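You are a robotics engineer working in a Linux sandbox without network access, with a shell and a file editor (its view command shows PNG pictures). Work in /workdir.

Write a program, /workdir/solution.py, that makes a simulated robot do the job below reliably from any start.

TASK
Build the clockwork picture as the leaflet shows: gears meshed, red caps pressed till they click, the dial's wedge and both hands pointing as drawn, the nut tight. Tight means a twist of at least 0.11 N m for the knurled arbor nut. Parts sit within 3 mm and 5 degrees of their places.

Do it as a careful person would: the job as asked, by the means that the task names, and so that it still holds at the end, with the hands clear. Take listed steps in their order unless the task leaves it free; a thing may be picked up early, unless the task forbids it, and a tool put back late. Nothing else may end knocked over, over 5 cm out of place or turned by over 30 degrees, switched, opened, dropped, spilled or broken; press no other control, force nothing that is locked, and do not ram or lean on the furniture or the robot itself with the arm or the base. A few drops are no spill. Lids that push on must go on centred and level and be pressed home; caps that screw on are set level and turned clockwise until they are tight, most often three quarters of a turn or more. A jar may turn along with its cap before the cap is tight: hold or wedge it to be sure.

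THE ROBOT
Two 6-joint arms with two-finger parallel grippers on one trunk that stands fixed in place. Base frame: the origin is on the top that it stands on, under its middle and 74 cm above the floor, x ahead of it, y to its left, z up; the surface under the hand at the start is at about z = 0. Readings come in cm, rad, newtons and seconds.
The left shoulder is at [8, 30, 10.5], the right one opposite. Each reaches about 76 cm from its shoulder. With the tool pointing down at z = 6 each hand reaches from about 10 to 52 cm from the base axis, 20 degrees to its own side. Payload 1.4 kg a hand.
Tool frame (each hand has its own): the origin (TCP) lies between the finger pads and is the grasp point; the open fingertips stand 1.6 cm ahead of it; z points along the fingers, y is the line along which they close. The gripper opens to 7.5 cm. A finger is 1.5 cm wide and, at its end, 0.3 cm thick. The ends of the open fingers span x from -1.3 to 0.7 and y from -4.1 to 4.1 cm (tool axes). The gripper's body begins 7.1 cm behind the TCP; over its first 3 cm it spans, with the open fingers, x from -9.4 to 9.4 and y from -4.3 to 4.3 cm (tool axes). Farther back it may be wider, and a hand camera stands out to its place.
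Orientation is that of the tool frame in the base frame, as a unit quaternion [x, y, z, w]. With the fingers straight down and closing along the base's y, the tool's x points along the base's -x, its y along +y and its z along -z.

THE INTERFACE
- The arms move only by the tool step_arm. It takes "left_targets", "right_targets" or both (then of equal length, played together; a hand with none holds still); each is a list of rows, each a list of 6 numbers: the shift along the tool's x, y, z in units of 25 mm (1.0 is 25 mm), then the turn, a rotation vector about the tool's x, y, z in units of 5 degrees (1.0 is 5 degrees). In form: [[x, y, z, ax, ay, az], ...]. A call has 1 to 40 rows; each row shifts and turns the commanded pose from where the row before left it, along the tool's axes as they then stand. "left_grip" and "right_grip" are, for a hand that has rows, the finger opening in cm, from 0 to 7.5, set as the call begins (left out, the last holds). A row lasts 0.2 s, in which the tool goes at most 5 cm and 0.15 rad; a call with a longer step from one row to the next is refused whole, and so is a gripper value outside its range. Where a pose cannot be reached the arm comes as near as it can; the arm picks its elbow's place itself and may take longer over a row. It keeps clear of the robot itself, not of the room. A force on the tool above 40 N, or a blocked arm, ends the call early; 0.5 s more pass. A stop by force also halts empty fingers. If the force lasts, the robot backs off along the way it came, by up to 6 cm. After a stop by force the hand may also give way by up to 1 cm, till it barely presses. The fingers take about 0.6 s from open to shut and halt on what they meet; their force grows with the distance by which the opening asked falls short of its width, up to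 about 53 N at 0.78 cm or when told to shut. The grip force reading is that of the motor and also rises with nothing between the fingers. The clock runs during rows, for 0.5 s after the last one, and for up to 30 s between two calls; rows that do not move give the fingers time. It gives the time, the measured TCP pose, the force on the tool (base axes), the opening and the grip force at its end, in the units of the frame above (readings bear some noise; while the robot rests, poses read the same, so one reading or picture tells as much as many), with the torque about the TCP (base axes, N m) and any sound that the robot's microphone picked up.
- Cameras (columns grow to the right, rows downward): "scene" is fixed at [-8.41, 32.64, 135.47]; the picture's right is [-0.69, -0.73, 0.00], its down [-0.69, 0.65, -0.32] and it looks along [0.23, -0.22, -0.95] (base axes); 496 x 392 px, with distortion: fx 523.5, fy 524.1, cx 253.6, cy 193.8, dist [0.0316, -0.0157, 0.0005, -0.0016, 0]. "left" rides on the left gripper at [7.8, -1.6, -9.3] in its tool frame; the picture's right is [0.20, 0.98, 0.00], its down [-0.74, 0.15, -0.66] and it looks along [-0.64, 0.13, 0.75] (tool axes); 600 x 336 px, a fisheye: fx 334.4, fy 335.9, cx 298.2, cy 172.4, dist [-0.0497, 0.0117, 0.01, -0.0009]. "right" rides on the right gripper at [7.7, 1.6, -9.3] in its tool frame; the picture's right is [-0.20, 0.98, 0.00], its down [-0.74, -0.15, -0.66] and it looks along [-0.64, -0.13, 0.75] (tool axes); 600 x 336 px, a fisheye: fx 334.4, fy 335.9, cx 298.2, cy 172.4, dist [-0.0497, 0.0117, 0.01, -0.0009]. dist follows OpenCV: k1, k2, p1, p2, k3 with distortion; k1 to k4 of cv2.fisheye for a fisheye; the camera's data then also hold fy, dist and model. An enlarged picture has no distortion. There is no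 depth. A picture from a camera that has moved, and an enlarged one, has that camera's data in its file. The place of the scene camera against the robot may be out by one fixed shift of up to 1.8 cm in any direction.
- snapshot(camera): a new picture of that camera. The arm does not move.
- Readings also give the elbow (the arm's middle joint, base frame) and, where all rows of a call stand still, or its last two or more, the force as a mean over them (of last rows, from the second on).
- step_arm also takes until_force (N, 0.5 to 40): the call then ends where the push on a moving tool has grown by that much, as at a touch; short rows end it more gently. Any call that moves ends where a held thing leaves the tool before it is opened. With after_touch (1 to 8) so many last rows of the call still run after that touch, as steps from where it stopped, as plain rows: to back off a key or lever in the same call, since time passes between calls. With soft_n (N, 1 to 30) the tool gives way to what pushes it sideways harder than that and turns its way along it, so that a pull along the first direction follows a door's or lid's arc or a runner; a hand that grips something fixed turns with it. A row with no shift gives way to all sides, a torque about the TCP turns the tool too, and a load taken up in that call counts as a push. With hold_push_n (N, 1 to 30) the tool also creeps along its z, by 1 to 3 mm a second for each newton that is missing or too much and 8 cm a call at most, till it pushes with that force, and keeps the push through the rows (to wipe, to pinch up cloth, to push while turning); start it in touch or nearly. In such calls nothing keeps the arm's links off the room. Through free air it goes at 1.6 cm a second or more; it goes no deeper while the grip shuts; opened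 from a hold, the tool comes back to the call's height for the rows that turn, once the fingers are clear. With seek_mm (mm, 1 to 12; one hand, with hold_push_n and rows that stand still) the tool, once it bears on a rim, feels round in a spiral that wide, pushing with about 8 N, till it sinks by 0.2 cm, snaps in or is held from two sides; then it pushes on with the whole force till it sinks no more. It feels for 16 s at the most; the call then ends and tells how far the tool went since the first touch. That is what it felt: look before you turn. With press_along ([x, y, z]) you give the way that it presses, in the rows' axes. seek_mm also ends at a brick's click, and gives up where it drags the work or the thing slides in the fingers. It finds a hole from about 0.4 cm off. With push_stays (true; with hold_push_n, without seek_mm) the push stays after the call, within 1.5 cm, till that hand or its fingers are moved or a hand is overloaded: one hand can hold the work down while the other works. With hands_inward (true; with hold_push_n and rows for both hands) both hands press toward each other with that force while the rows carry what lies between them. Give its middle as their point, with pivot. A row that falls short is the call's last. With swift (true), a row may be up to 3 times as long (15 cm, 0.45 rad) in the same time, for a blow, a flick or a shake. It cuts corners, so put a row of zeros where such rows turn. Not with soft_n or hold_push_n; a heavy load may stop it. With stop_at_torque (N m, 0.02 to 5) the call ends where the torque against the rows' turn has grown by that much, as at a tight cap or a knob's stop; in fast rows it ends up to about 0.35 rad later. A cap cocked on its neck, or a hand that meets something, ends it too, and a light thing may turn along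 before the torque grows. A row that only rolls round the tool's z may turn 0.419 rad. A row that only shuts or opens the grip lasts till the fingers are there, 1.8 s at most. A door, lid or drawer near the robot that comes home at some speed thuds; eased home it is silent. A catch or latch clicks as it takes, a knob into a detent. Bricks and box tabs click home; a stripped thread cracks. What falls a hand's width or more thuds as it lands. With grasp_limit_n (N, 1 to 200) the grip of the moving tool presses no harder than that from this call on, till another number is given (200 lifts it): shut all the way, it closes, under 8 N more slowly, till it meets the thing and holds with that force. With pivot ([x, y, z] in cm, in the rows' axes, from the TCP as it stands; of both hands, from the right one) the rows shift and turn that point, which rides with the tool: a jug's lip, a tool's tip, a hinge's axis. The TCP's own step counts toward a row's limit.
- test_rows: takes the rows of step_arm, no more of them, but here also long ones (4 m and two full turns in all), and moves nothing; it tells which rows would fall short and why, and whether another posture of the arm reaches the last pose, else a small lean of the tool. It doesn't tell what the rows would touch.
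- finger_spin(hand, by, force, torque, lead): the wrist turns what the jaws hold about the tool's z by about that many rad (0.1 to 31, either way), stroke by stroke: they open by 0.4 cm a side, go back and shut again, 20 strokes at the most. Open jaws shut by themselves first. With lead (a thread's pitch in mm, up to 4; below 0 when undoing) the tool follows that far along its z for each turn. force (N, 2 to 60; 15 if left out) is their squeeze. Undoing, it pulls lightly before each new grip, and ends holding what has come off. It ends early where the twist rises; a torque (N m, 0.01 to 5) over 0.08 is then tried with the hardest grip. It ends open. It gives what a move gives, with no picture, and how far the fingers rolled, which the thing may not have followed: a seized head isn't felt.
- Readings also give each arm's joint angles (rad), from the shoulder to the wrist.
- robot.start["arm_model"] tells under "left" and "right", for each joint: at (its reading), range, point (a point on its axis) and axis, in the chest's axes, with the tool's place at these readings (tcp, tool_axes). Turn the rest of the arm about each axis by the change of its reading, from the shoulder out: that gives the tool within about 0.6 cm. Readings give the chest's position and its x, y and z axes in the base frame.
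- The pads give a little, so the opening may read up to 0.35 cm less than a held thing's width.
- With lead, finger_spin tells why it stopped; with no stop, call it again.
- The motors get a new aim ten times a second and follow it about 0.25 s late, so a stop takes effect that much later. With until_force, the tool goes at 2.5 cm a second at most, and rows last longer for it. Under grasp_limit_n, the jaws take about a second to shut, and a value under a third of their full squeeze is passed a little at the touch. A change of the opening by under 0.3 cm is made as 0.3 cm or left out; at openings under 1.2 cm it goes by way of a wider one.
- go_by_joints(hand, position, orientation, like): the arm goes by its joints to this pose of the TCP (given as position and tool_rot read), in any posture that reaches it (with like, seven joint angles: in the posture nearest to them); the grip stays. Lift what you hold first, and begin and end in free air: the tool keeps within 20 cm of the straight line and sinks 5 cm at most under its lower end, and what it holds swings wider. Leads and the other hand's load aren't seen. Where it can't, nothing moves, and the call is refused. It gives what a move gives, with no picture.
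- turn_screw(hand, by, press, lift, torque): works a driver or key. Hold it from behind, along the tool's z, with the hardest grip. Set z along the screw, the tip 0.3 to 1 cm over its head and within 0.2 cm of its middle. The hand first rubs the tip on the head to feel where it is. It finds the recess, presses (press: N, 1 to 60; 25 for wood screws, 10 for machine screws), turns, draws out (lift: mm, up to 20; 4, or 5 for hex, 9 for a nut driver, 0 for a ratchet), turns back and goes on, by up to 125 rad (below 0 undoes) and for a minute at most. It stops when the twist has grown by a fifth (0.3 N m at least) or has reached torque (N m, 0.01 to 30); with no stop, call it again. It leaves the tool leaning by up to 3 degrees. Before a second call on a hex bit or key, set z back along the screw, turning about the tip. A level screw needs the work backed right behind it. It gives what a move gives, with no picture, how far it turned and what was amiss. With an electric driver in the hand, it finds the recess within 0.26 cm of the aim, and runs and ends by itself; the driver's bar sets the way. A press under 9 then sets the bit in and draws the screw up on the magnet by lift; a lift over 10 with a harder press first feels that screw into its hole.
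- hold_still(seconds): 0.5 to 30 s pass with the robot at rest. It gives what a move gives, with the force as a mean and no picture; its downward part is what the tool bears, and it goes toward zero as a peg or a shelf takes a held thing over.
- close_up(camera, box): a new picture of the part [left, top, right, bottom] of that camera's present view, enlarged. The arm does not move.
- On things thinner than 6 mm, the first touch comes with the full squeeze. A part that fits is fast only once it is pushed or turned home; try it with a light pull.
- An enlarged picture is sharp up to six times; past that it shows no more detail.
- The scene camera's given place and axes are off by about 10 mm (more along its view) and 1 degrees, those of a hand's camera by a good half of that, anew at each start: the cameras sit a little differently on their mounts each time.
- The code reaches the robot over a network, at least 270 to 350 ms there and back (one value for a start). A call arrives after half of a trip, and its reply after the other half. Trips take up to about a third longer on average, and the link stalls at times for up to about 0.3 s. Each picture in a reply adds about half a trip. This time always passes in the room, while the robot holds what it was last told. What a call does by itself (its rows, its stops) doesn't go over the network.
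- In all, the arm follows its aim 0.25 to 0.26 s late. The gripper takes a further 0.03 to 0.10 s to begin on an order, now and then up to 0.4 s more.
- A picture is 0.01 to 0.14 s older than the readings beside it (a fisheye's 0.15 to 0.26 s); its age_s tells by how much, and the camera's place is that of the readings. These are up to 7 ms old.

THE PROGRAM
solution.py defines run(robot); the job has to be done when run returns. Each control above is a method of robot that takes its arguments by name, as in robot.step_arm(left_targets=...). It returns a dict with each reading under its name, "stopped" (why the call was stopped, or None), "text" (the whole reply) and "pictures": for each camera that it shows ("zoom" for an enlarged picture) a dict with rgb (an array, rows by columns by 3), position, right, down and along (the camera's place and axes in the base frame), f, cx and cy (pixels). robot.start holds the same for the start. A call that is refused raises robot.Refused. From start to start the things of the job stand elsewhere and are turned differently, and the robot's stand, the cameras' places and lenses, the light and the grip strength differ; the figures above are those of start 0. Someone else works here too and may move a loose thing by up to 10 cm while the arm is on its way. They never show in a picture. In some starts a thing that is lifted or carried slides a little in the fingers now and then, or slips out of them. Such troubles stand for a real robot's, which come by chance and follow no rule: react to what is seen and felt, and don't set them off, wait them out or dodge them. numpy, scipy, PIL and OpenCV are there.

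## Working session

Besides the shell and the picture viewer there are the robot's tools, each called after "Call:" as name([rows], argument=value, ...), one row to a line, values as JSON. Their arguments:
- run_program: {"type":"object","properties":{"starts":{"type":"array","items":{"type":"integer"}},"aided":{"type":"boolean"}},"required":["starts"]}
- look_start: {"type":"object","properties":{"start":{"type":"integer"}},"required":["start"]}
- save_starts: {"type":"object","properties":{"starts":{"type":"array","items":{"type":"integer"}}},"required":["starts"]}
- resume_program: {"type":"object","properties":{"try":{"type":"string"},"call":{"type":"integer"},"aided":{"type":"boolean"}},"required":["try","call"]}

Start 0 reads:
time: 0.0
left_position: [39.83, 29.73, 13.12]
left_tool_rot: [-0.002, 1.0, -0.003, 0.001]
left_contact_force: [0.4, 0.0, -1.8]
left_torque: [0.01, 0.0, 0.01]
left_opening: 7.5
left_finger_force: 0.0
left_joint angles: [0.005, 0.433, 0.0, 1.271, 1.435, 1.566, 0.009]
left_elbow: [19.1, 29.89, 34.52]
right_position: [39.98, -29.7, 13.1]
right_tool_rot: [0.004, 1.0, 0.004, 0.004]
right_contact_force: [0.5, -0.7, -0.1]
right_torque: [0.0, -0.03, 0.0]
right_opening: 7.5
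right_finger_force: 0.1
right_joint angles: [0.003, 0.435, 0.0, 1.269, 1.429, 1.564, 0.01]
right_elbow: [19.12, -29.91, 34.49]
chest position: [0.0, -0.01, 10.48]
chest axes: [[1.0, 0.0, 0.0], [0.0, 1.0, 0.0], [0.0, 0.0, 1.0]]
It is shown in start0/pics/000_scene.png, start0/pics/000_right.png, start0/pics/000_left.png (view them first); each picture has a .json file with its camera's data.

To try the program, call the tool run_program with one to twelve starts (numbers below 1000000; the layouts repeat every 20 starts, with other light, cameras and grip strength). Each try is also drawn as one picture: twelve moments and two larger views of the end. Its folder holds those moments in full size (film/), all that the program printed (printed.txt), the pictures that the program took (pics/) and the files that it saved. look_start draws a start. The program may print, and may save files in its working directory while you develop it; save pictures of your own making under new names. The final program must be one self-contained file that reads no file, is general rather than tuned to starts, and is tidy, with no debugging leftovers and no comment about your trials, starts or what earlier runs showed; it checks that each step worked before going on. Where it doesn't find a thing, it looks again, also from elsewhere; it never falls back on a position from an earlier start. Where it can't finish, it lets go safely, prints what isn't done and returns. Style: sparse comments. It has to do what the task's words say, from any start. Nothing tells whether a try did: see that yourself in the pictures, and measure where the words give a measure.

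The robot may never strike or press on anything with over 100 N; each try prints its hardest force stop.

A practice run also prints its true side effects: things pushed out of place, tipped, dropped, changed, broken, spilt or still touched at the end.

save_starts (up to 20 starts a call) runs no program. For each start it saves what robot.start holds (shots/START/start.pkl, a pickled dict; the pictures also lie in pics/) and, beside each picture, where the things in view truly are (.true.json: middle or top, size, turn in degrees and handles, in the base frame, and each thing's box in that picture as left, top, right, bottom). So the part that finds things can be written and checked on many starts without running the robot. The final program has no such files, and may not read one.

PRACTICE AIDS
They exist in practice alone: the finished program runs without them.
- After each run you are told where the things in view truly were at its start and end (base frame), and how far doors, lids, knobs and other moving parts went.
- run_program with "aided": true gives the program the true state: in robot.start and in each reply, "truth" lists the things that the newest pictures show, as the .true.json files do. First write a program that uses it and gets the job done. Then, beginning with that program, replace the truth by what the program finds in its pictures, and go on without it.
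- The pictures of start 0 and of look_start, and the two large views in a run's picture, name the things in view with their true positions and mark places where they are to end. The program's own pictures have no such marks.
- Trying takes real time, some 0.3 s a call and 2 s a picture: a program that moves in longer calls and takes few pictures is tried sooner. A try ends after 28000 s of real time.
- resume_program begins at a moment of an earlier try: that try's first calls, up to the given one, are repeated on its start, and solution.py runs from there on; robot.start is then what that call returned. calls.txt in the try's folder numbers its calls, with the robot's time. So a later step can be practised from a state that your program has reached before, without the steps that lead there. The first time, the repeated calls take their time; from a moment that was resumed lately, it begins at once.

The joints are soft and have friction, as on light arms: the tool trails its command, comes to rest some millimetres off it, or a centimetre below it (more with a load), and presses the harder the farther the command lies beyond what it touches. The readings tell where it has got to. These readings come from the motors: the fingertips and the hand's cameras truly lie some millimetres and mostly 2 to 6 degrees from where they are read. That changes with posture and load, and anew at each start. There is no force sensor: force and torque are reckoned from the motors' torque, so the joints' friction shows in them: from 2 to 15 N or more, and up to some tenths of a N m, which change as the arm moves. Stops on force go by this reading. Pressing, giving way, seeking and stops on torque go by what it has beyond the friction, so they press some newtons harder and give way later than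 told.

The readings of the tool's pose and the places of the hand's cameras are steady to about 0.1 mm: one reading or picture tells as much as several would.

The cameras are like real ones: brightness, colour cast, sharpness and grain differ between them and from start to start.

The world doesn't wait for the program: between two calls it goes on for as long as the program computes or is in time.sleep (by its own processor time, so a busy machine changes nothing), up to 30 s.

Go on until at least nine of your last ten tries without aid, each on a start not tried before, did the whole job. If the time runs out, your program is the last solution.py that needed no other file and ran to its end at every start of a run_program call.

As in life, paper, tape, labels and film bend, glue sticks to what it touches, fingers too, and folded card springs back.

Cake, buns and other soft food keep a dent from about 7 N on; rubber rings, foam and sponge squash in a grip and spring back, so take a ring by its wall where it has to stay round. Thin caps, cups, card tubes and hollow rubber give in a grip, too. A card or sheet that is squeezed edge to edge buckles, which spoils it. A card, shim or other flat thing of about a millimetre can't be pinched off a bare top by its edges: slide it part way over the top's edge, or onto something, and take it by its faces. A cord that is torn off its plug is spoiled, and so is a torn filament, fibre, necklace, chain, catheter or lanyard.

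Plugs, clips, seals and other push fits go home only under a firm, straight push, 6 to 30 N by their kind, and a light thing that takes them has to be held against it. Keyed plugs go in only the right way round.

```bash
cd /workdir; ls -laR . | head -50; cat start0/pics/*.json; nproc; free -g; python3 -c "import cv2, numpy, scipy; print(cv2.__version__, numpy.__version__, scipy.__version__)"
```

```text
.:
total 16
drwxr-xr-x  4 agent agent 4096 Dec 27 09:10 .
drwxr-xr-x 22 root  root  4096 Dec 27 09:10 ..
drwxr-xr-x  2 agent agent 4096 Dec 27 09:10 pics
drwxr-xr-x  3 agent agent 4096 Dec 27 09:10 start0

./pics:
total 8
drwxr-xr-x 2 agent agent 4096 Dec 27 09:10 .
drwxr-xr-x 4 agent agent 4096 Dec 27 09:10 ..

./start0:
total 12
drwxr-xr-x 3 agent agent 4096 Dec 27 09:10 .
drwxr-xr-x 4 agent agent 4096 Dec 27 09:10 ..
drwxr-xr-x 2 agent agent 4096 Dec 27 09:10 pics

./start0/pics:
total 900
drwxr-xr-x 2 agent agent   4096 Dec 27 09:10 .
drwxr-xr-x 3 agent agent   4096 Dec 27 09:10 ..
-rw-r--r-- 1 agent agent    270 Jan  1  1970 000_left.json
-rw-r--r-- 1 agent agent 259837 Jan  1  1970 000_left.png
-rw-r--r-- 1 agent agent    270 Jan  1  1970 000_right.json
-rw-r--r-- 1 agent agent 309805 Jan  1  1970 000_right.png
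-rw-r--r-- 1 agent agent    276 Jan  1  1970 000_scene.json
-rw-r--r-- 1 agent agent 327076 Jan  1  1970 000_scene.png
{"position": [32.06, 28.11, 22.4], "right": [-0.2063, 0.9785, -0.0058], "down": [0.7365, 0.1591, 0.6574], "along": [0.6442, 0.1314, -0.7535], "f": 334.4, "cx": 298.2, "cy": 172.4, "fy": 335.9, "dist": [-0.0497, 0.0117, 0.01, -0.0009], "model": "fisheye", "age_s": 0.191}{"position": [32.16, -28.12, 22.39], "right": [0.2097, 0.9777, 0.008], "down": [0.7318, -0.1623, 0.6619], "along": [0.6486, -0.133, -0.7495], "f": 334.4, "cx": 298.2, "cy": 172.4, "fy": 335.9, "dist": [-0.0497, 0.0117, 0.01, -0.0009], "model": "fisheye", "age_s": 0.243}{"position": [-8.41, 32.64, 135.47], "right": [-0.6883, -0.7254, 0.0], "down": [-0.6866, 0.6514, -0.3229], "along": [0.2343, -0.2223, -0.9464], "f": 523.5, "cx": 253.6, "cy": 193.8, "fy": 524.1, "dist": [0.0316, -0.0157, 0.0005, -0.0016, 0], "model": "radial", "age_s": 0.019}2
               total        used        free      shared  buff/cache   available
Mem:               3           0           3           0           0           3
Swap:              0           0           0
4.12.0 2.3.5 1.16.1
```

View /workdir/start0/pics/000_scene.png

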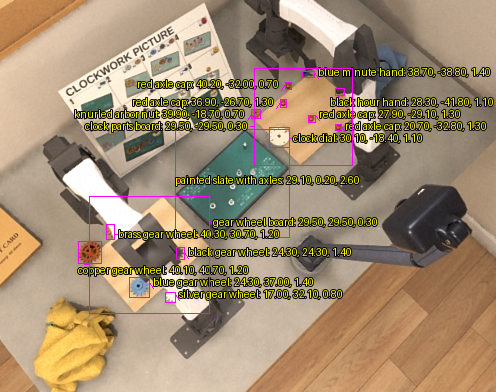

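View /workdir/start0/pics/000_right.png

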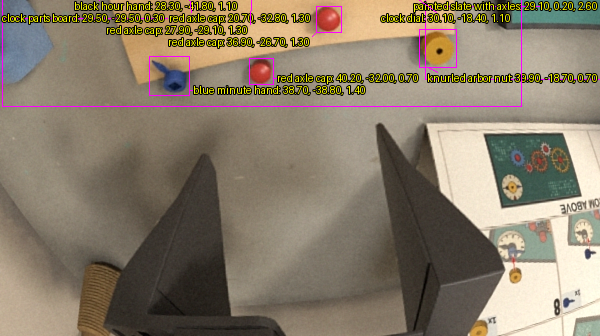

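View /workdir/start0/pics/000_left.png

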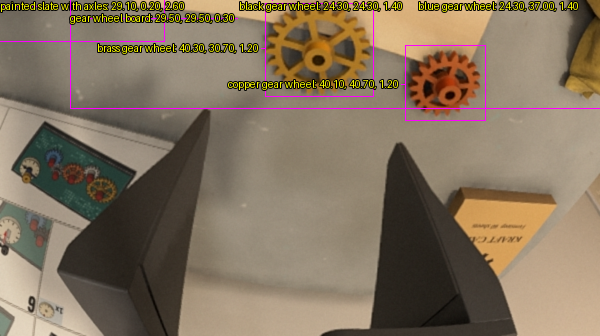

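Call:
save_starts(starts=[0,1,2,3,4,5,6,7,8,9,10,11,12,13,14,15,16,17,18,19])

```text
shots/0: start.pkl, pics/000_scene.true.json, pics/000_right.true.json, pics/000_left.true.json
shots/1: start.pkl, pics/000_scene.true.json, pics/000_right.true.json, pics/000_left.true.json
shots/2: start.pkl, pics/000_scene.true.json, pics/000_right.true.json, pics/000_left.true.json
shots/3: start.pkl, pics/000_scene.true.json, pics/000_right.true.json, pics/000_left.true.json
shots/4: start.pkl, pics/000_scene.true.json, pics/000_right.true.json, pics/000_left.true.json
shots/5: start.pkl, pics/000_scene.true.json, pics/000_right.true.json, pics/000_left.true.json
shots/6: start.pkl, pics/000_scene.true.json, pics/000_right.true.json, pics/000_left.true.json
shots/7: start.pkl, pics/000_scene.true.json, pics/000_right.true.json, pics/000_left.true.json
shots/8: start.pkl, pics/000_scene.true.json, pics/000_right.true.json, pics/000_left.true.json
shots/9: start.pkl, pics/000_scene.true.json, pics/000_right.true.json, pics/000_left.true.json
shots/10: start.pkl, pics/000_scene.true.json, pics/000_right.true.json, pics/000_left.true.json
shots/11: start.pkl, pics/000_scene.true.json, pics/000_right.true.json, pics/000_left.true.json
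shots/12: start.pkl, pics/000_scene.true.json, pics/000_right.true.json, pics/000_left.true.json
shots/13: start.pkl, pics/000_scene.true.json, pics/000_right.true.json, pics/000_left.true.json
shots/14: start.pkl, pics/000_scene.true.json, pics/000_right.true.json, pics/000_left.true.json
shots/15: start.pkl, pics/000_scene.true.json, pics/000_right.true.json, pics/000_left.true.json
shots/16: start.pkl, pics/000_scene.true.json, pics/000_right.true.json, pics/000_left.true.json
shots/17: start.pkl, pics/000_scene.true.json, pics/000_right.true.json, pics/000_left.true.json
shots/18: start.pkl, pics/000_scene.true.json, pics/000_right.true.json, pics/000_left.true.json
shots/19: start.pkl, pics/000_scene.true.json, pics/000_right.true.json, pics/000_left.true.json
```

Call:
look_start(start=1)

```text
time: 0.0
left_position: [40.01, 29.75, 11.69]
left_tool_rot: [-0.002, 1.0, -0.002, 0.004]
left_contact_force: [0.8, -0.2, -0.7]
left_torque: [0.01, -0.02, -0.01]
left_opening: 7.49
left_finger_force: 0.0
left_joint angles: [0.005, 0.429, 0.0, 1.332, 1.372, 1.567, 0.009]
left_elbow: [19.01, 29.89, 34.48]
right_position: [39.71, -29.73, 13.22]
right_tool_rot: [0.002, 1.0, 0.003, -0.001]
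right_contact_force: [0.0, -0.2, -0.3]
right_torque: [-0.01, -0.02, -0.01]
right_opening: 7.49
right_finger_force: 0.2
right_joint angles: [0.003, 0.433, 0.0, 1.269, 1.442, 1.564, 0.007]
right_elbow: [19.09, -29.93, 34.49]
chest position: [0.0, 0.01, 10.5]
chest axes: [[1.0, 0.0, 0.0], [0.0, 1.0, 0.0], [0.0, 0.0, 1.0]]
pictures: runs/002_start1/pics/000_scene.png, runs/002_start1/pics/000_right.png, runs/002_start1/pics/000_left.png
```

```bash
cd /workdir; ls shots/0 shots/0/pics runs/*; cat shots/0/pics/000_scene.true.json; python3 -c "
import pickle
d=pickle.load(open('shots/0/start.pkl','rb'))
for k,v in d.items():
    if k=='pictures':
        for c,p in v.items():
            print(c,{a:(b if a!='rgb' else b.shape) for a,b in p.items()})
    else: print(k,repr(v))
"
```

```text
runs/002_start1:
pics

shots/0:
pics
start.pkl

shots/0/pics:
000_left.json
000_left.png
000_left.true.json
000_right.json
000_right.png
000_right.true.json
000_scene.json
000_scene.png
000_scene.true.json
{"time_s": 0.0, "things": [{"name": "painted slate with axles", "centre": [29.1, 0.2, 2.6], "size": [27.0, 17.0, 5.2], "yaw": -87.0, "tilt": 0, "foot_top_z": [0.0, 5.2], "box": [175, 129, 289, 237]}, {"name": "brass gear wheel", "centre": [40.3, 30.7, 1.2], "size": [7.1, 7.1, 1.6], "yaw": 85.0, "tilt": 7, "foot_top_z": [0.0, 2.5], "box": [106, 224, 114, 239]}, {"name": "silver gear wheel", "centre": [17.0, 32.1, 0.8], "size": [4.1, 4.1, 1.6], "yaw": 179.0, "tilt": 0, "foot_top_z": [0.0, 1.6], "box": [165, 292, 175, 302]}, {"name": "copper gear wheel", "centre": [40.1, 40.7, 1.2], "size": [5.9, 5.8, 1.6], "yaw": -28.0, "tilt": 9, "foot_top_z": [-0.2, 2.6], "box": [78, 241, 101, 263]}, {"name": "black gear wheel", "centre": [24.3, 24.3, 1.4], "size": [3.5, 3.4, 1.6], "yaw": -26.0, "tilt":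 0, "foot_top_z": [0.6, 2.2], "box": [176, 247, 184, 259]}, {"name": "blue gear wheel", "centre": [24.3, 37.0, 1.4], "size": [5.0, 5.0, 1.6], "yaw": -90.0, "tilt": 0, "foot_top_z": [0.6, 2.2], "box": [129, 277, 149, 297]}, {"name": "clock dial", "centre": [30.1, -18.4, 1.1], "size": [5.8, 5.8, 0.9], "yaw": 172.0, "tilt": 0, "foot_top_z": [0.6, 1.5], "box": [269, 127, 289, 147]}, {"name": "black hour hand", "centre": [28.3, -41.8, 1.1], "size": [1.8, 3.2, 0.9], "yaw": 130.0, "tilt": 0, "foot_top_z": [0.6, 1.5], "box": [335, 88, 344, 95]}, {"name": "blue minute hand", "centre": [38.7, -38.8, 1.4], "size": [1.8, 3.6, 0.9], "yaw": 103.0, "tilt": 33, "foot_top_z": [-0.1, 2.8], "box": [302, 71, 314, 77]}, {"name": "red axle cap", "centre": [20.7, -32.8, 1.3], "size": [1.6, 1.6, 1.4], "yaw": 103.0, "tilt": 0, "foot_top_z": [0.6, 2.0], "box": [335, 124, 341, 130]}, {"name": "red axle cap", "centre": [40.2, -32.0, 0.7], "size": [1.6, 1.6, 1.4], "yaw": -179.0, "tilt": 0, "foot_top_z": [0.0, 1.4], "box": [285, 82, 291, 89]}, {"name": "red axle cap", "centre": [27.9, -29.1, 1.3], "size": [1.6, 1.6, 1.4], "yaw": -169.0, "tilt": 0, "foot_top_z": [0.6, 2.0], "box": [308, 115, 315, 122]}, {"name": "red axle cap", "centre": [36.9, -26.7, 1.3], "size": [1.6, 1.6, 1.4], "yaw": 95.0, "tilt": 0, "foot_top_z": [0.6, 2.0], "box": [280, 99, 286, 107]}, {"name": "knurled arbor nut", "centre": [39.9, -18.7, 0.7], "size": [2.5, 2.5, 1.2], "yaw": -147.0, "tilt": 11, "foot_top_z": [-0.2, 1.7], "box": [251, 109, 260, 118]}, {"name": "gear wheel board", "centre": [29.5, 29.5, 0.3], "size": [25.0, 19.0, 0.6], "yaw": -90.0, "tilt": 0, "foot_top_z": [0.0, 0.6], "box": [89, 196, 209, 313]}, {"name": "clock parts board", "centre": [29.5, -29.5, 0.3], "size": [25.0, 19.0, 0.6], "yaw": -90.0, "tilt": 0, "foot_top_z":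 [0.0, 0.6], "box": [254, 68, 352, 165]}]}stopped None
text 'time: 0.0\nleft_position: [39.83, 29.73, 13.12]\nleft_tool_rot: [-0.002, 1.0, -0.003, 0.001]\nleft_contact_force: [0.4, 0.0, -1.8]\nleft_torque: [0.01, 0.0, 0.01]\nleft_opening: 7.5\nleft_finger_force: 0.0\nleft_joint angles: [0.005, 0.433, 0.0, 1.271, 1.435, 1.566, 0.009]\nleft_elbow: [19.1, 29.89, 34.52]\nright_position: [39.98, -29.7, 13.1]\nright_tool_rot: [0.004, 1.0, 0.004, 0.004]\nright_contact_force: [0.5, -0.7, -0.1]\nright_torque: [0.0, -0.03, 0.0]\nright_opening: 7.5\nright_finger_force: 0.1\nright_joint angles: [0.003, 0.435, 0.0, 1.269, 1.429, 1.564, 0.01]\nright_elbow: [19.12, -29.91, 34.49]\nchest position: [0.0, -0.01, 10.48]\nchest axes: [[1.0, 0.0, 0.0], [0.0, 1.0, 0.0], [0.0, 0.0, 1.0]]'
time 0.0
left_position [39.83, 29.73, 13.12]
left_tool_rot [-0.002, 1.0, -0.003, 0.001]
left_contact_force [0.4, 0.0, -1.8]
left_torque [0.01, 0.0, 0.01]
left_opening 7.5
left_finger_force 0.0
left_joint angles [0.005, 0.433, 0.0, 1.271, 1.435, 1.566, 0.009]
left_elbow [19.1, 29.89, 34.52]
right_position [39.98, -29.7, 13.1]
right_tool_rot [0.004, 1.0, 0.004, 0.004]
right_contact_force [0.5, -0.7, -0.1]
right_torque [0.0, -0.03, 0.0]
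right_opening 7.5
right_finger_force 0.1
right_joint angles [0.003, 0.435, 0.0, 1.269, 1.429, 1.564, 0.01]
right_elbow [19.12, -29.91, 34.49]
chest position [0.0, -0.01, 10.48]
chest axes [[1.0, 0.0, 0.0], [0.0, 1.0, 0.0], [0.0, 0.0, 1.0]]
scene {'position': array([ -8.41,  32.64, 135.47]), 'right': array([-0.6883, -0.7254,  0.    ]), 'down': array([-0.6866,  0.6514, -0.3229]), 'along': array([ 0.2343, -0.2223, -0.9464]), 'f': 523.5, 'cx': 253.6, 'cy': 193.8, 'fy': 524.1, 'dist': array([ 0.0316, -0.0157,  0.0005, -0.0016,  0.    ]), 'model': 'radial', 'age_s': 0.019, 'rgb': (392, 496, 3)}
right {'position': array([ 32.16, -28.12,  22.39]), 'right': array([0.2097, 0.9777, 0.008 ]), 'down': array([ 0.7318, -0.1623,  0.6619]), 'along': array([ 0.6486, -0.133 , -0.7495]), 'f': 334.4, 'cx': 298.2, 'cy': 172.4, 'fy': 335.9, 'dist': array([-0.0497,  0.0117,  0.01  , -0.0009]), 'model': 'fisheye', 'age_s': 0.243, 'rgb': (336, 600, 3)}
left {'position': array([32.06, 28.11, 22.4 ]), 'right': array([-0.2063,  0.9785, -0.0058]), 'down': array([0.7365, 0.1591, 0.6574]), 'along': array([ 0.6442,  0.1314, -0.7535]), 'f': 334.4, 'cx': 298.2, 'cy': 172.4, 'fy': 335.9, 'dist': array([-0.0497,  0.0117,  0.01  , -0.0009]), 'model': 'fisheye', 'age_s': 0.191, 'rgb': (336, 600, 3)}
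arm_model {'left': {'at': [0.00454, 0.43337, 0.0, 1.2706, 1.43518, 1.56539, 0.00785], 'range': [[-2.58309, 3.01942], [-1.53589, 2.05949], [0.0, 0.0], [0.03491, 3.05433], [-1.53589, 1.53589], [0.03491, 3.10669], [-2.05949, 2.05949]], 'point': [[6.0, 30.0, -4.09], [8.0, 29.99, 0.0], [8.0, 29.99, 0.0], [19.09, 29.94, 23.96], [44.17, 29.82, 26.66], [48.13, 29.81, 19.27], [44.19, 29.8, 15.73]], 'axis': [[0.0, 0.0, -1.0], [0.0046, 1.0, 0.0], [0.0, 0.0, 0.0], [0.0046, 1.0, 0.0], [0.0046, 1.0, 0.0], [1.0, -0.0046, 0.0025], [-0.0025, 0.0054, 1.0]], 'slides': [False, False, False, False, False, False, False], 'tcp': [39.83, 29.72, 2.62], 'tool_axes': [[-1.0, -0.0033, -0.0025], [-0.0033, 1.0, -0.0054], [0.0025, -0.0054, -1.0]]}, 'right': {'at': [0.00419, 0.43441, 0.0, 1.2692, 1.4296, 1.56451, 0.01117], 'range': [[-2.58309, 3.01942], [-1.53589, 2.05949], [0.0, 0.0], [0.03491, 3.05433], [-1.53589, 1.53589], [0.03491, 3.10669], [-2.05949, 2.05949]], 'point': [[6.0, -30.0, -4.09], [8.0, -29.99, 0.0], [8.0, -29.99, 0.0], [19.11, -29.94, 23.95], [44.19, -29.84, 26.65], [48.2, -29.82, 19.29], [44.28, -29.82, 15.72]], 'axis': [[0.0, 0.0, 1.0], [-0.0042, 1.0, 0.0], [0.0, 0.0, 0.0], [-0.0042, 1.0, 0.0], [-0.0042, 1.0, 0.0], [-1.0, -0.0042, -0.0085], [0.0084, 0.0063, -0.9999]], 'slides': [False, False, False, False, False, False, False], 'tcp': [39.99, -29.71, 2.59], 'tool_axes': [[-0.9999, 0.0071, -0.0084], [0.007, 1.0, 0.0063], [0.0084, 0.0063, -0.9999]]}}
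```

View /workdir/runs/002_start1/pics/000_scene.png

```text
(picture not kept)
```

```bash
cd /workdir; mkdir -p v; cat > mont.py <<'E'
import sys, cv2, numpy as np
def mont(ims, cols, out, scale=1.0):
    h=max(i.shape[0] for i in ims); w=max(i.shape[1] for i in ims)
    rows=(len(ims)+cols-1)//cols
    M=np.zeros((rows*h,cols*w,3),np.uint8)
    for k,i in enumerate(ims):
        M[k//cols*h:k//cols*h+i.shape[0],k%cols*w:k%cols*w+i.shape[1]]=i
    if scale!=1: M=cv2.resize(M,None,fx=scale,fy=scale,interpolation=cv2.INTER_AREA if scale<1 else cv2.INTER_CUBIC)
    cv2.imwrite(out,M)
if __name__=='__main__':
    mont([cv2.imread(f) for f in sys.argv[4:]],int(sys.argv[2]),sys.argv[1],float(sys.argv[3]))
E
python3 mont.py v/a.png 4 1 $(for i in 0 1 2 3 4 5 6 7 8 9 10 11; do echo shots/$i/pics/000_scene.png; done)
python3 mont.py v/b.png 4 1 $(for i in 12 13 14 15 16 17 18 19; do echo shots/$i/pics/000_scene.png; done)
python3 - <<'E'
import json,pickle
for s in range(20):
    d=pickle.load(open(f'shots/{s}/start.pkl','rb'))
    T={}
    things=[]
    for c in ['scene','left','right']:
        for t in json.load(open(f'shots/{s}/pics/000_{c}.true.json'))['things']:
            k=(t['name'],tuple(t['centre']))
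            if k not in T: T[k]=t
    p=d['pictures']['scene']
    print(s,p['position'],p['f'],p['rgb'].shape,d['left_position'],d['right_position'],d['chest position'])
    if s<6:
      for k,t in T.items(): print('   ',t['name'],t['centre'],t['size'],t['yaw'],t['tilt'],t['foot_top_z'])
    else:
      print('    ',[(t['name'][:12],t['centre'],t['yaw']) for t in T.values() if 'slate' in t['name'] or 'board' in t['name']], len(T))
E
```

```text
0 [ -8.41  32.64 135.47] 523.5 (392, 496, 3) [39.83, 29.73, 13.12] [39.98, -29.7, 13.1] [0.0, -0.01, 10.48]
    painted slate with axles [29.1, 0.2, 2.6] [27.0, 17.0, 5.2] -87.0 0 [0.0, 5.2]
    brass gear wheel [40.3, 30.7, 1.2] [7.1, 7.1, 1.6] 85.0 7 [0.0, 2.5]
    silver gear wheel [17.0, 32.1, 0.8] [4.1, 4.1, 1.6] 179.0 0 [0.0, 1.6]
    copper gear wheel [40.1, 40.7, 1.2] [5.9, 5.8, 1.6] -28.0 9 [-0.2, 2.6]
    black gear wheel [24.3, 24.3, 1.4] [3.5, 3.4, 1.6] -26.0 0 [0.6, 2.2]
    blue gear wheel [24.3, 37.0, 1.4] [5.0, 5.0, 1.6] -90.0 0 [0.6, 2.2]
    clock dial [30.1, -18.4, 1.1] [5.8, 5.8, 0.9] 172.0 0 [0.6, 1.5]
    black hour hand [28.3, -41.8, 1.1] [1.8, 3.2, 0.9] 130.0 0 [0.6, 1.5]
    blue minute hand [38.7, -38.8, 1.4] [1.8, 3.6, 0.9] 103.0 33 [-0.1, 2.8]
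    red axle cap [20.7, -32.8, 1.3] [1.6, 1.6, 1.4] 103.0 0 [0.6, 2.0]
    red axle cap [40.2, -32.0, 0.7] [1.6, 1.6, 1.4] -179.0 0 [0.0, 1.4]
    red axle cap [27.9, -29.1, 1.3] [1.6, 1.6, 1.4] -169.0 0 [0.6, 2.0]
    red axle cap [36.9, -26.7, 1.3] [1.6, 1.6, 1.4] 95.0 0 [0.6, 2.0]
    knurled arbor nut [39.9, -18.7, 0.7] [2.5, 2.5, 1.2] -147.0 11 [-0.2, 1.7]
    gear wheel board [29.5, 29.5, 0.3] [25.0, 19.0, 0.6] -90.0 0 [0.0, 0.6]
    clock parts board [29.5, -29.5, 0.3] [25.0, 19.0, 0.6] -90.0 0 [0.0, 0.6]
1 [-24.59 101.57  85.35] 523.5 (392, 496, 3) [40.01, 29.75, 11.69] [39.71, -29.73, 13.22] [0.0, 0.01, 10.5]
    painted slate with axles [26.1, 14.4, 2.6] [27.0, 17.0, 5.2] 170.0 0 [0.0, 5.2]
    brass gear wheel [38.0, 48.3, 1.4] [7.1, 7.1, 1.6] -104.0 0 [0.6, 2.2]
    silver gear wheel [25.6, 41.7, 1.4] [4.1, 4.1, 1.6] 5.0 0 [0.6, 2.2]
    copper gear wheel [25.1, 30.4, 1.4] [5.9, 5.8, 1.6] -105.0 0 [0.6, 2.2]
    black gear wheel [39.5, 35.3, 1.3] [3.5, 3.4, 1.6] -111.0 18 [-0.2, 2.7]
    blue gear wheel [16.6, 48.2, 0.8] [5.0, 5.0, 1.6] -116.0 0 [0.0, 1.6]
    clock dial [34.0, -6.7, 1.0] [5.8, 5.8, 0.9] 98.0 11 [-0.1, 2.1]
    black hour hand [33.4, -26.2, 1.1] [1.8, 3.2, 0.9] -91.0 0 [0.6, 1.5]
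    blue minute hand [28.0, -19.0, 1.1] [1.8, 3.6, 0.9] 64.0 0 [0.6, 1.5]
    red axle cap [27.8, -8.6, 1.3] [1.6, 1.6, 1.4] -136.0 0 [0.6, 2.0]
    red axle cap [18.7, -23.1, 0.7] [1.6, 1.6, 1.4] 84.0 0 [0.0, 1.4]
    red axle cap [20.4, -7.3, 1.3] [1.6, 1.6, 1.4] 90.0 0 [0.6, 2.0]
    red axle cap [29.0, -27.9, 1.3] [1.6, 1.6, 1.4] -68.0 0 [0.6, 2.0]
    red axle cap [18.7, -30.7, 0.7] [1.6, 1.6, 1.4] 150.0 0 [0.0, 1.4]
    knurled arbor nut [38.3, -22.8, 1.2] [2.5, 2.5, 1.2] 88.0 0 [0.6, 1.8]
    gear wheel board [29.5, 39.5, 0.3] [25.0, 19.0, 0.6] -90.0 0 [0.0, 0.6]
2 [  7.56 -54.77  90.54] 452.4 (392, 496, 3) [39.82, 29.71, 13.18] [39.9, -29.76, 13.09] [0.01, 0.02, 10.52]
    painted slate with axles [31.5, -0.6, 2.6] [27.0, 17.0, 5.2] 169.0 0 [0.0, 5.2]
    brass gear wheel [38.8, 32.0, 1.4] [7.1, 7.1, 1.6] -90.0 0 [0.6, 2.2]
    silver gear wheel [19.3, 33.0, 0.8] [4.1, 4.1, 1.6] 147.0 0 [0.0, 1.6]
    copper gear wheel [30.7, 15.3, 1.4] [5.9, 5.8, 1.6] 177.0 0 [0.6, 2.2]
    black gear wheel [24.2, 15.9, 1.2] [3.5, 3.4, 1.6] 93.0 16 [0.0, 2.5]
    blue gear wheel [27.4, 33.3, 1.4] [5.0, 5.0, 1.6] 95.0 0 [0.6, 2.2]
    clock dial [38.4, -22.1, 1.0] [5.8, 5.8, 0.9] 177.0 10 [0.0, 1.9]
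    black hour hand [41.3, -35.8, 1.1] [1.8, 3.2, 0.9] 179.0 0 [0.6, 1.5]
    blue minute hand [26.0, -39.6, 1.1] [1.8, 3.6, 0.9] 160.0 0 [0.6, 1.5]
    red axle cap [44.4, -44.5, 0.7] [1.6, 1.6, 1.4] -54.0 0 [0.0, 1.4]
    red axle cap [21.6, -24.5, 0.7] [1.6, 1.6, 1.4] 29.0 180 [0.0, 1.4]
    red axle cap [30.2, -40.4, 1.3] [1.6, 1.6, 1.4] 31.0 0 [0.6, 2.0]
    red axle cap [32.0, -34.7, 1.3] [1.6, 1.6, 1.4] 40.0 0 [0.6, 2.0]
    red axle cap [27.7, -33.8, 1.3] [1.6, 1.6, 1.4] 15.0 0 [0.6, 2.0]
    knurled arbor nut [35.9, -48.3, 1.0] [2.5, 2.5, 1.2] -175.0 34 [-0.3, 2.2]
    gear wheel board [34.5, 24.5, 0.3] [25.0, 19.0, 0.6] -90.0 0 [0.0, 0.6]
3 [ -0.94 -12.42 103.22] 461.6 (392, 496, 3) [39.82, 29.71, 13.22] [39.85, -29.81, 13.09] [-0.01, -0.01, 10.5]
    painted slate with axles [24.2, 14.4, 2.6] [27.0, 17.0, 5.2] -88.0 0 [0.0, 5.2]
    brass gear wheel [31.0, 52.7, 1.4] [7.1, 7.1, 1.6] -117.0 0 [0.6, 2.2]
    silver gear wheel [8.4, 49.7, 0.8] [4.1, 4.1, 1.6] 21.0 0 [0.0, 1.6]
    copper gear wheel [21.8, 35.2, 1.4] [5.9, 5.8, 1.6] -69.0 0 [0.6, 2.2]
    black gear wheel [29.5, 37.2, 1.4] [3.5, 3.4, 1.6] -124.0 0 [0.6, 2.2]
    blue gear wheel [19.6, 49.5, 1.4] [5.0, 5.0, 1.6] 88.0 0 [0.6, 2.2]
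    clock dial [27.9, -8.2, 1.1] [5.8, 5.8, 0.9] 165.0 0 [0.6, 1.5]
    black hour hand [22.1, -19.4, 1.1] [1.8, 3.2, 0.9] 102.0 0 [0.6, 1.5]
    blue minute hand [28.8, -17.7, 1.1] [1.8, 3.6, 0.9] 70.0 0 [0.6, 1.5]
    red axle cap [20.4, -14.5, 1.3] [1.6, 1.6, 1.4] 9.0 0 [0.6, 2.0]
    red axle cap [15.6, -13.2, 1.3] [1.6, 1.6, 1.4] 43.0 0 [0.6, 2.0]
    red axle cap [31.8, -28.2, 0.7] [1.6, 1.6, 1.4] -176.0 0 [0.0, 1.4]
    red axle cap [22.5, -25.9, 1.3] [1.6, 1.6, 1.4] -135.0 0 [0.6, 2.0]
    red axle cap [21.7, -10.0, 1.3] [1.6, 1.6, 1.4] -111.0 0 [0.6, 2.0]
    knurled arbor nut [34.9, -11.2, 0.7] [2.5, 2.5, 1.2] 63.0 11 [-0.2, 1.6]
    clockwork leaflet [49.7, 16.3, 13.3] [42.0, 19.3, 26.5] -87.0 0 [0.0, 26.5]
4 [-19.77 -46.51  76.39] 458.3 (392, 496, 3) [39.83, 29.73, 13.23] [39.85, -29.72, 13.1] [-0.01, 0.0, 10.5]
    painted slate with axles [29.6, 10.4, 2.6] [27.0, 17.0, 5.2] -97.0 0 [0.0, 5.2]
    brass gear wheel [35.3, 44.9, 1.4] [7.1, 7.1, 1.6] 29.0 0 [0.6, 2.2]
    silver gear wheel [16.4, 45.7, 0.8] [4.1, 4.1, 1.6] 64.0 0 [0.0, 1.6]
    copper gear wheel [29.1, 31.5, 1.4] [5.9, 5.8, 1.6] -104.0 0 [0.6, 2.2]
    black gear wheel [37.8, 35.4, 1.4] [3.5, 3.4, 1.6] 180.0 0 [0.6, 2.2]
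    blue gear wheel [25.8, 40.6, 1.4] [5.0, 5.0, 1.6] 4.0 0 [0.6, 2.2]
    clock dial [38.7, -30.9, 0.9] [5.8, 5.8, 0.9] 27.0 8 [-0.2, 1.9]
    black hour hand [26.7, -22.2, 1.1] [1.8, 3.2, 0.9] -1.0 0 [0.6, 1.5]
    blue minute hand [19.0, -20.3, 1.1] [1.8, 3.6, 0.9] 170.0 0 [0.6, 1.5]
    red axle cap [25.6, -29.6, 1.3] [1.6, 1.6, 1.4] -102.0 0 [0.6, 2.0]
    red axle cap [28.0, -8.3, 1.3] [1.6, 1.6, 1.4] 126.0 0 [0.6, 2.0]
    red axle cap [19.2, -33.8, 0.7] [1.6, 1.6, 1.4] -21.0 180 [0.0, 1.4]
    red axle cap [16.8, -10.3, 0.7] [1.6, 1.6, 1.4] -84.0 180 [0.0, 1.4]
    red axle cap [30.8, -18.0, 1.3] [1.6, 1.6, 1.4] -17.0 0 [0.6, 2.0]
    knurled arbor nut [37.6, -10.3, 1.2] [2.5, 2.5, 1.2] -158.0 0 [0.6, 1.8]
    gear wheel board [29.5, 39.5, 0.3] [25.0, 19.0, 0.6] -90.0 0 [0.0, 0.6]
5 [-6.87  0.59 60.8 ] 214.5 (392, 496, 3) [39.84, 29.76, 13.54] [39.95, -29.71, 13.1] [-0.01, -0.0, 10.49]
    painted slate with axles [26.6, 0.8, 2.6] [27.0, 17.0, 5.2] -173.0 0 [0.0, 5.2]
    brass gear wheel [45.5, 41.6, 1.2] [7.1, 7.1, 1.6] -142.0 7 [-0.2, 2.6]
    silver gear wheel [21.4, 38.2, 0.8] [4.1, 4.1, 1.6] 74.0 0 [0.0, 1.6]
    copper gear wheel [31.4, 21.6, 1.3] [5.9, 5.8, 1.6] 15.0 11 [-0.1, 2.8]
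    black gear wheel [36.1, 47.7, 1.2] [3.5, 3.4, 1.6] -34.0 17 [-0.2, 2.7]
    blue gear wheel [29.5, 34.0, 1.4] [5.0, 5.0, 1.6] -178.0 0 [0.6, 2.2]
    clock dial [35.9, -16.1, 1.1] [5.8, 5.8, 0.9] 59.0 0 [0.6, 1.5]
    black hour hand [28.7, -28.6, 1.1] [1.8, 3.2, 0.9] 165.0 0 [0.6, 1.5]
    blue minute hand [39.7, -24.3, 1.1] [1.8, 3.6, 0.9] 49.0 0 [0.6, 1.5]
    red axle cap [24.3, -16.1, 1.0] [1.6, 1.6, 1.4] -141.0 30 [-0.2, 2.1]
    red axle cap [44.8, -24.3, 0.7] [1.6, 1.6, 1.4] -106.0 0 [0.0, 1.4]
    red axle cap [40.2, -35.3, 1.3] [1.6, 1.6, 1.4] 55.0 0 [0.6, 2.0]
    red axle cap [45.2, -14.4, 0.7] [1.6, 1.6, 1.4] -97.0 0 [0.0, 1.4]
    red axle cap [36.7, -40.8, 0.8] [1.6, 1.6, 1.4] -13.0 90 [-0.1, 1.7]
    knurled arbor nut [33.0, -32.9, 1.2] [2.5, 2.5, 1.2] -144.0 0 [0.6, 1.8]
    clock parts board [34.5, -24.5, 0.3] [25.0, 19.0, 0.6] -90.0 0 [0.0, 0.6]
6 [-47.3  108.91  57.37] 523.5 (392, 496, 3) [40.0, 29.71, 11.8] [38.69, -21.95, 13.13] [-0.01, -0.0, 10.49]
     [('painted slat', [21.5, 5.0, 2.6], 2.0)] 16
7 [  1.68  38.8  102.27] 360.1 (392, 496, 3) [39.82, 29.73, 13.16] [39.95, -29.74, 13.09] [0.01, 0.0, 10.48]
     [('painted slat', [34.8, 16.2, 2.6], -90.0)] 16
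8 [  8.09  -3.07 103.97] 523.5 (392, 496, 3) [39.94, 29.72, 12.41] [39.89, -29.71, 13.11] [-0.01, -0.02, 10.51]
     [('painted slat', [34.5, 5.0, 2.6], -90.0), ('gear wheel b', [34.5, 34.5, 0.3], -90.0)] 16
9 [ -2.24   0.47 101.5 ] 507.8 (392, 496, 3) [40.0, 29.79, 10.84] [39.75, -29.74, 13.21] [0.02, 0.01, 10.5]
     [('painted slat', [31.5, 6.5, 2.6], -175.0), ('gear wheel b', [34.5, 34.5, 0.3], -90.0)] 16
10 [-3.25 -4.92 99.88] 476.8 (392, 496, 3) [39.79, 29.78, 13.16] [39.8, -29.75, 13.12] [-0.01, -0.01, 10.51]
     [('painted slat', [31.4, 12.8, 2.6], 6.0), ('gear wheel b', [34.6, 40.0, 0.3], -92.0)] 16
11 [ -1.96  15.43 101.79] 487.0 (392, 496, 3) [39.86, 29.71, 13.23] [39.85, -29.74, 13.11] [0.02, -0.01, 10.49]
     [('painted slat', [34.5, 5.0, 2.6], -90.0), ('clock parts ', [34.8, -26.8, 0.3], -86.0)] 16
12 [  5.73  17.81 109.5 ] 405.6 (392, 496, 3) [39.9, 29.74, 13.23] [39.89, -29.75, 13.1] [-0.0, -0.01, 10.48]
     [('painted slat', [34.2, 6.2, 2.6], -93.0), ('gear wheel b', [35.6, 34.7, 0.3], -89.0)] 16
13 [-27.85 -47.6   65.1 ] 523.5 (392, 496, 3) [39.83, 29.71, 13.16] [39.92, -29.78, 13.09] [0.01, -0.01, 10.5]
     [('painted slat', [32.2, 1.7, 2.6], -17.0), ('gear wheel b', [34.5, 34.5, 0.3], -90.0)] 16
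14 [-15.1   36.18 136.08] 523.5 (392, 496, 3) [39.69, 29.76, 13.25] [39.91, -29.8, 13.1] [-0.02, -0.0, 10.51]
     [('painted slat', [35.0, 16.3, 2.6], -92.0)] 16
15 [ -2.81   2.89 102.69] 434.6 (392, 496, 3) [39.8, 29.71, 13.18] [39.86, -29.76, 13.09] [0.0, -0.02, 10.5]
     [('painted slat', [35.3, 6.7, 2.6], -89.0), ('gear wheel b', [34.5, 34.5, 0.3], -90.0)] 16
16 [-21.21 -58.45  65.94] 483.4 (392, 496, 3) [39.84, 29.72, 13.16] [39.94, -29.73, 13.07] [0.02, 0.01, 10.5]
     [('painted slat', [29.5, 0.0, 2.6], -90.0), ('clock parts ', [30.2, -29.6, 0.3], -93.0)] 16
17 [-9.06  1.99 59.12] 205.9 (392, 496, 3) [39.78, 29.71, 13.21] [39.95, -29.75, 13.07] [0.02, 0.0, 10.5]
     [('painted slat', [31.3, 9.5, 2.6], -87.0), ('gear wheel b', [30.1, 39.6, 0.3], -91.0)] 16
18 [ -5.19  21.03 101.  ] 450.9 (392, 496, 3) [39.85, 29.73, 13.2] [39.94, -29.74, 13.08] [0.02, -0.0, 10.49]
     [('painted slat', [30.8, 10.4, 2.6], -92.0), ('gear wheel b', [29.5, 39.5, 0.3], -90.0)] 16
19 [-44.74 -49.86 101.41] 523.5 (392, 496, 3) [39.87, 29.73, 13.14] [39.85, -29.77, 13.07] [-0.0, 0.0, 10.5]
     [('painted slat', [26.1, 4.7, 2.6], 3.0), ('gear wheel b', [29.5, 39.5, 0.3], -90.0), ('clock parts ', [29.5, -19.5, 0.3], -90.0)] 16
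```

View /workdir/v/a.png

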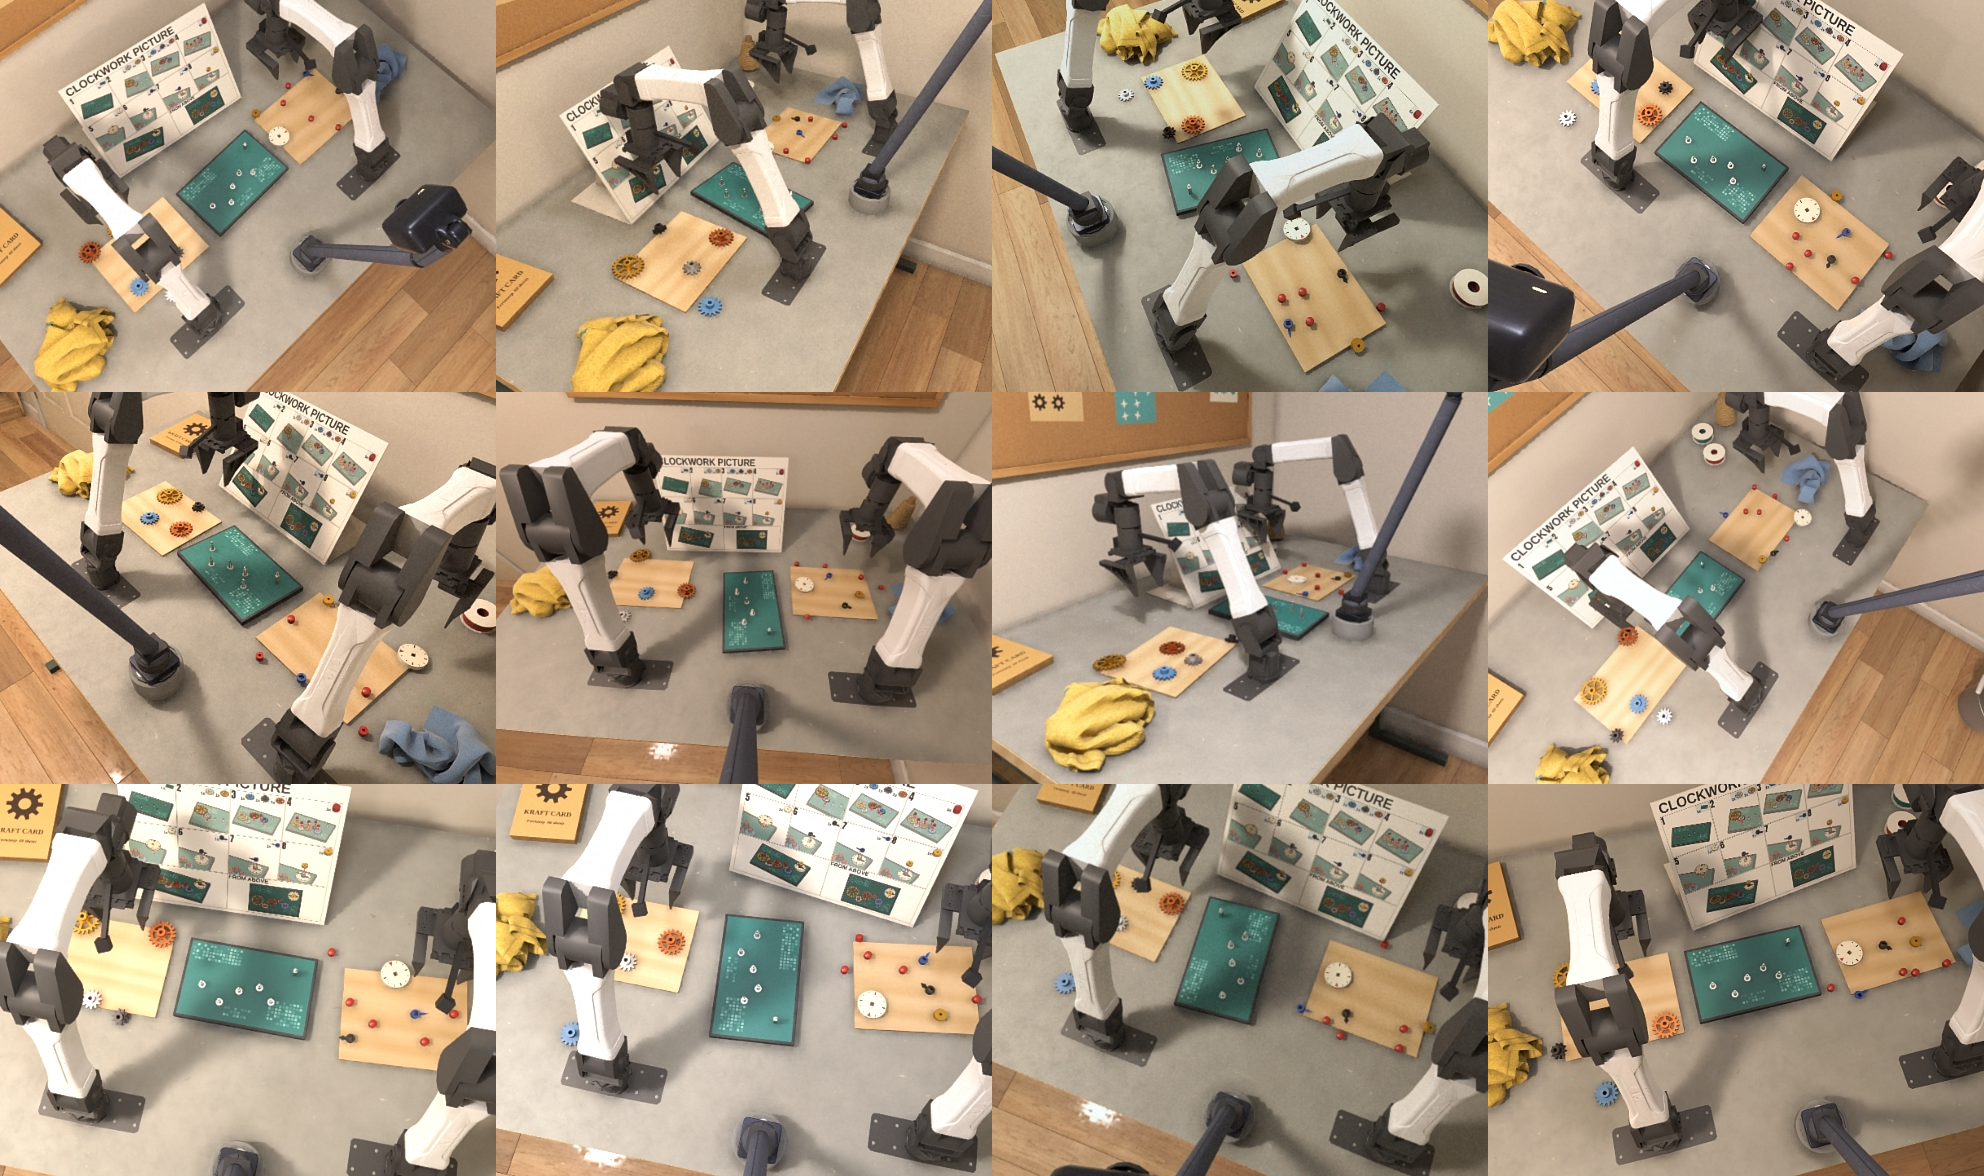

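```bash
cd /workdir; cat > truth.py <<'E'
import json,pickle
def things(s):
    T={}
    for c in ['scene','left','right']:
        for t in json.load(open(f'shots/{s}/pics/000_{c}.true.json'))['things']:
            k=(t['name'],tuple(t['centre']))
            if k not in T: T[k]=t
    return list(T.values())
E
python3 - <<'E'
from truth import *
sh={'painted slate with axles':'SL','brass gear wheel':'brs','silver gear wheel':'slv','copper gear wheel':'cop','black gear wheel':'blk','blue gear wheel':'blu','clock dial':'dial','black hour hand':'hr','blue minute hand':'min','red axle cap':'cap','knurled arbor nut':'nut','gear wheel board':'GB','clock parts board':'CB','clockwork leaflet':'LF'}
for s in range(20):
    print(s,' '.join(f"{sh.get(t['name'],t['name'])}({t['centre'][0]:.0f},{t['centre'][1]:.0f}"+(f",t{t['tilt']}" if t['tilt'] else '')+(f",y{t['yaw']:.0f}" if sh.get(t['name']) in('SL','LF') else '')+')' for t in things(s)))
E
cat > solution.py <<'E'
import numpy as np, cv2
def run(robot):
    r=robot.snapshot(camera='scene')
    print(r['pictures'].keys())
    for box in ([110,0,360,150],[110,0,240,80],[230,0,360,80],[110,70,240,150],[230,70,360,150],[170,150,330,260],[320,150,496,310]):
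        r=robot.close_up(camera='scene',box=box)
        p=r['pictures']['zoom']
        print({a:(b if a!='rgb' else b.shape) for a,b in p.items()})
        print(r['text'])
E
```

```text
0 SL(29,0,y-87) brs(40,31,t7) slv(17,32) cop(40,41,t9) blk(24,24) blu(24,37) dial(30,-18) hr(28,-42) min(39,-39,t33) cap(21,-33) cap(40,-32) cap(28,-29) cap(37,-27) nut(40,-19,t11) GB(30,30) CB(30,-30)
1 SL(26,14,y170) brs(38,48) slv(26,42) cop(25,30) blk(40,35,t18) blu(17,48) dial(34,-7,t11) hr(33,-26) min(28,-19) cap(28,-9) cap(19,-23) cap(20,-7) cap(29,-28) cap(19,-31) nut(38,-23) GB(30,40)
2 SL(32,-1,y169) brs(39,32) slv(19,33) cop(31,15) blk(24,16,t16) blu(27,33) dial(38,-22,t10) hr(41,-36) min(26,-40) cap(44,-44) cap(22,-24,t180) cap(30,-40) cap(32,-35) cap(28,-34) nut(36,-48,t34) GB(34,24)
3 SL(24,14,y-88) brs(31,53) slv(8,50) cop(22,35) blk(30,37) blu(20,50) dial(28,-8) hr(22,-19) min(29,-18) cap(20,-14) cap(16,-13) cap(32,-28) cap(22,-26) cap(22,-10) nut(35,-11,t11) LF(50,16,y-87)
4 SL(30,10,y-97) brs(35,45) slv(16,46) cop(29,32) blk(38,35) blu(26,41) dial(39,-31,t8) hr(27,-22) min(19,-20) cap(26,-30) cap(28,-8) cap(19,-34,t180) cap(17,-10,t180) cap(31,-18) nut(38,-10) GB(30,40)
5 SL(27,1,y-173) brs(46,42,t7) slv(21,38) cop(31,22,t11) blk(36,48,t17) blu(30,34) dial(36,-16) hr(29,-29) min(40,-24) cap(24,-16,t30) cap(45,-24) cap(40,-35) cap(45,-14) cap(37,-41,t90) nut(33,-33) CB(34,-24)
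6 SL(22,5,y2) brs(35,47,t8) slv(21,36) cop(28,34) blk(20,23,t18) blu(22,43) dial(28,-20) hr(20,-29) min(21,-12) cap(20,-18) cap(33,-34) cap(13,-20,t180) cap(35,-24) cap(25,-28) nut(18,-34) LF(49,-7,y-91)Traceback (most recent call last):
  File "<stdin>", line 4, in <module>
  File "<stdin>", line 4, in <genexpr>
KeyError: 'tilt'
```

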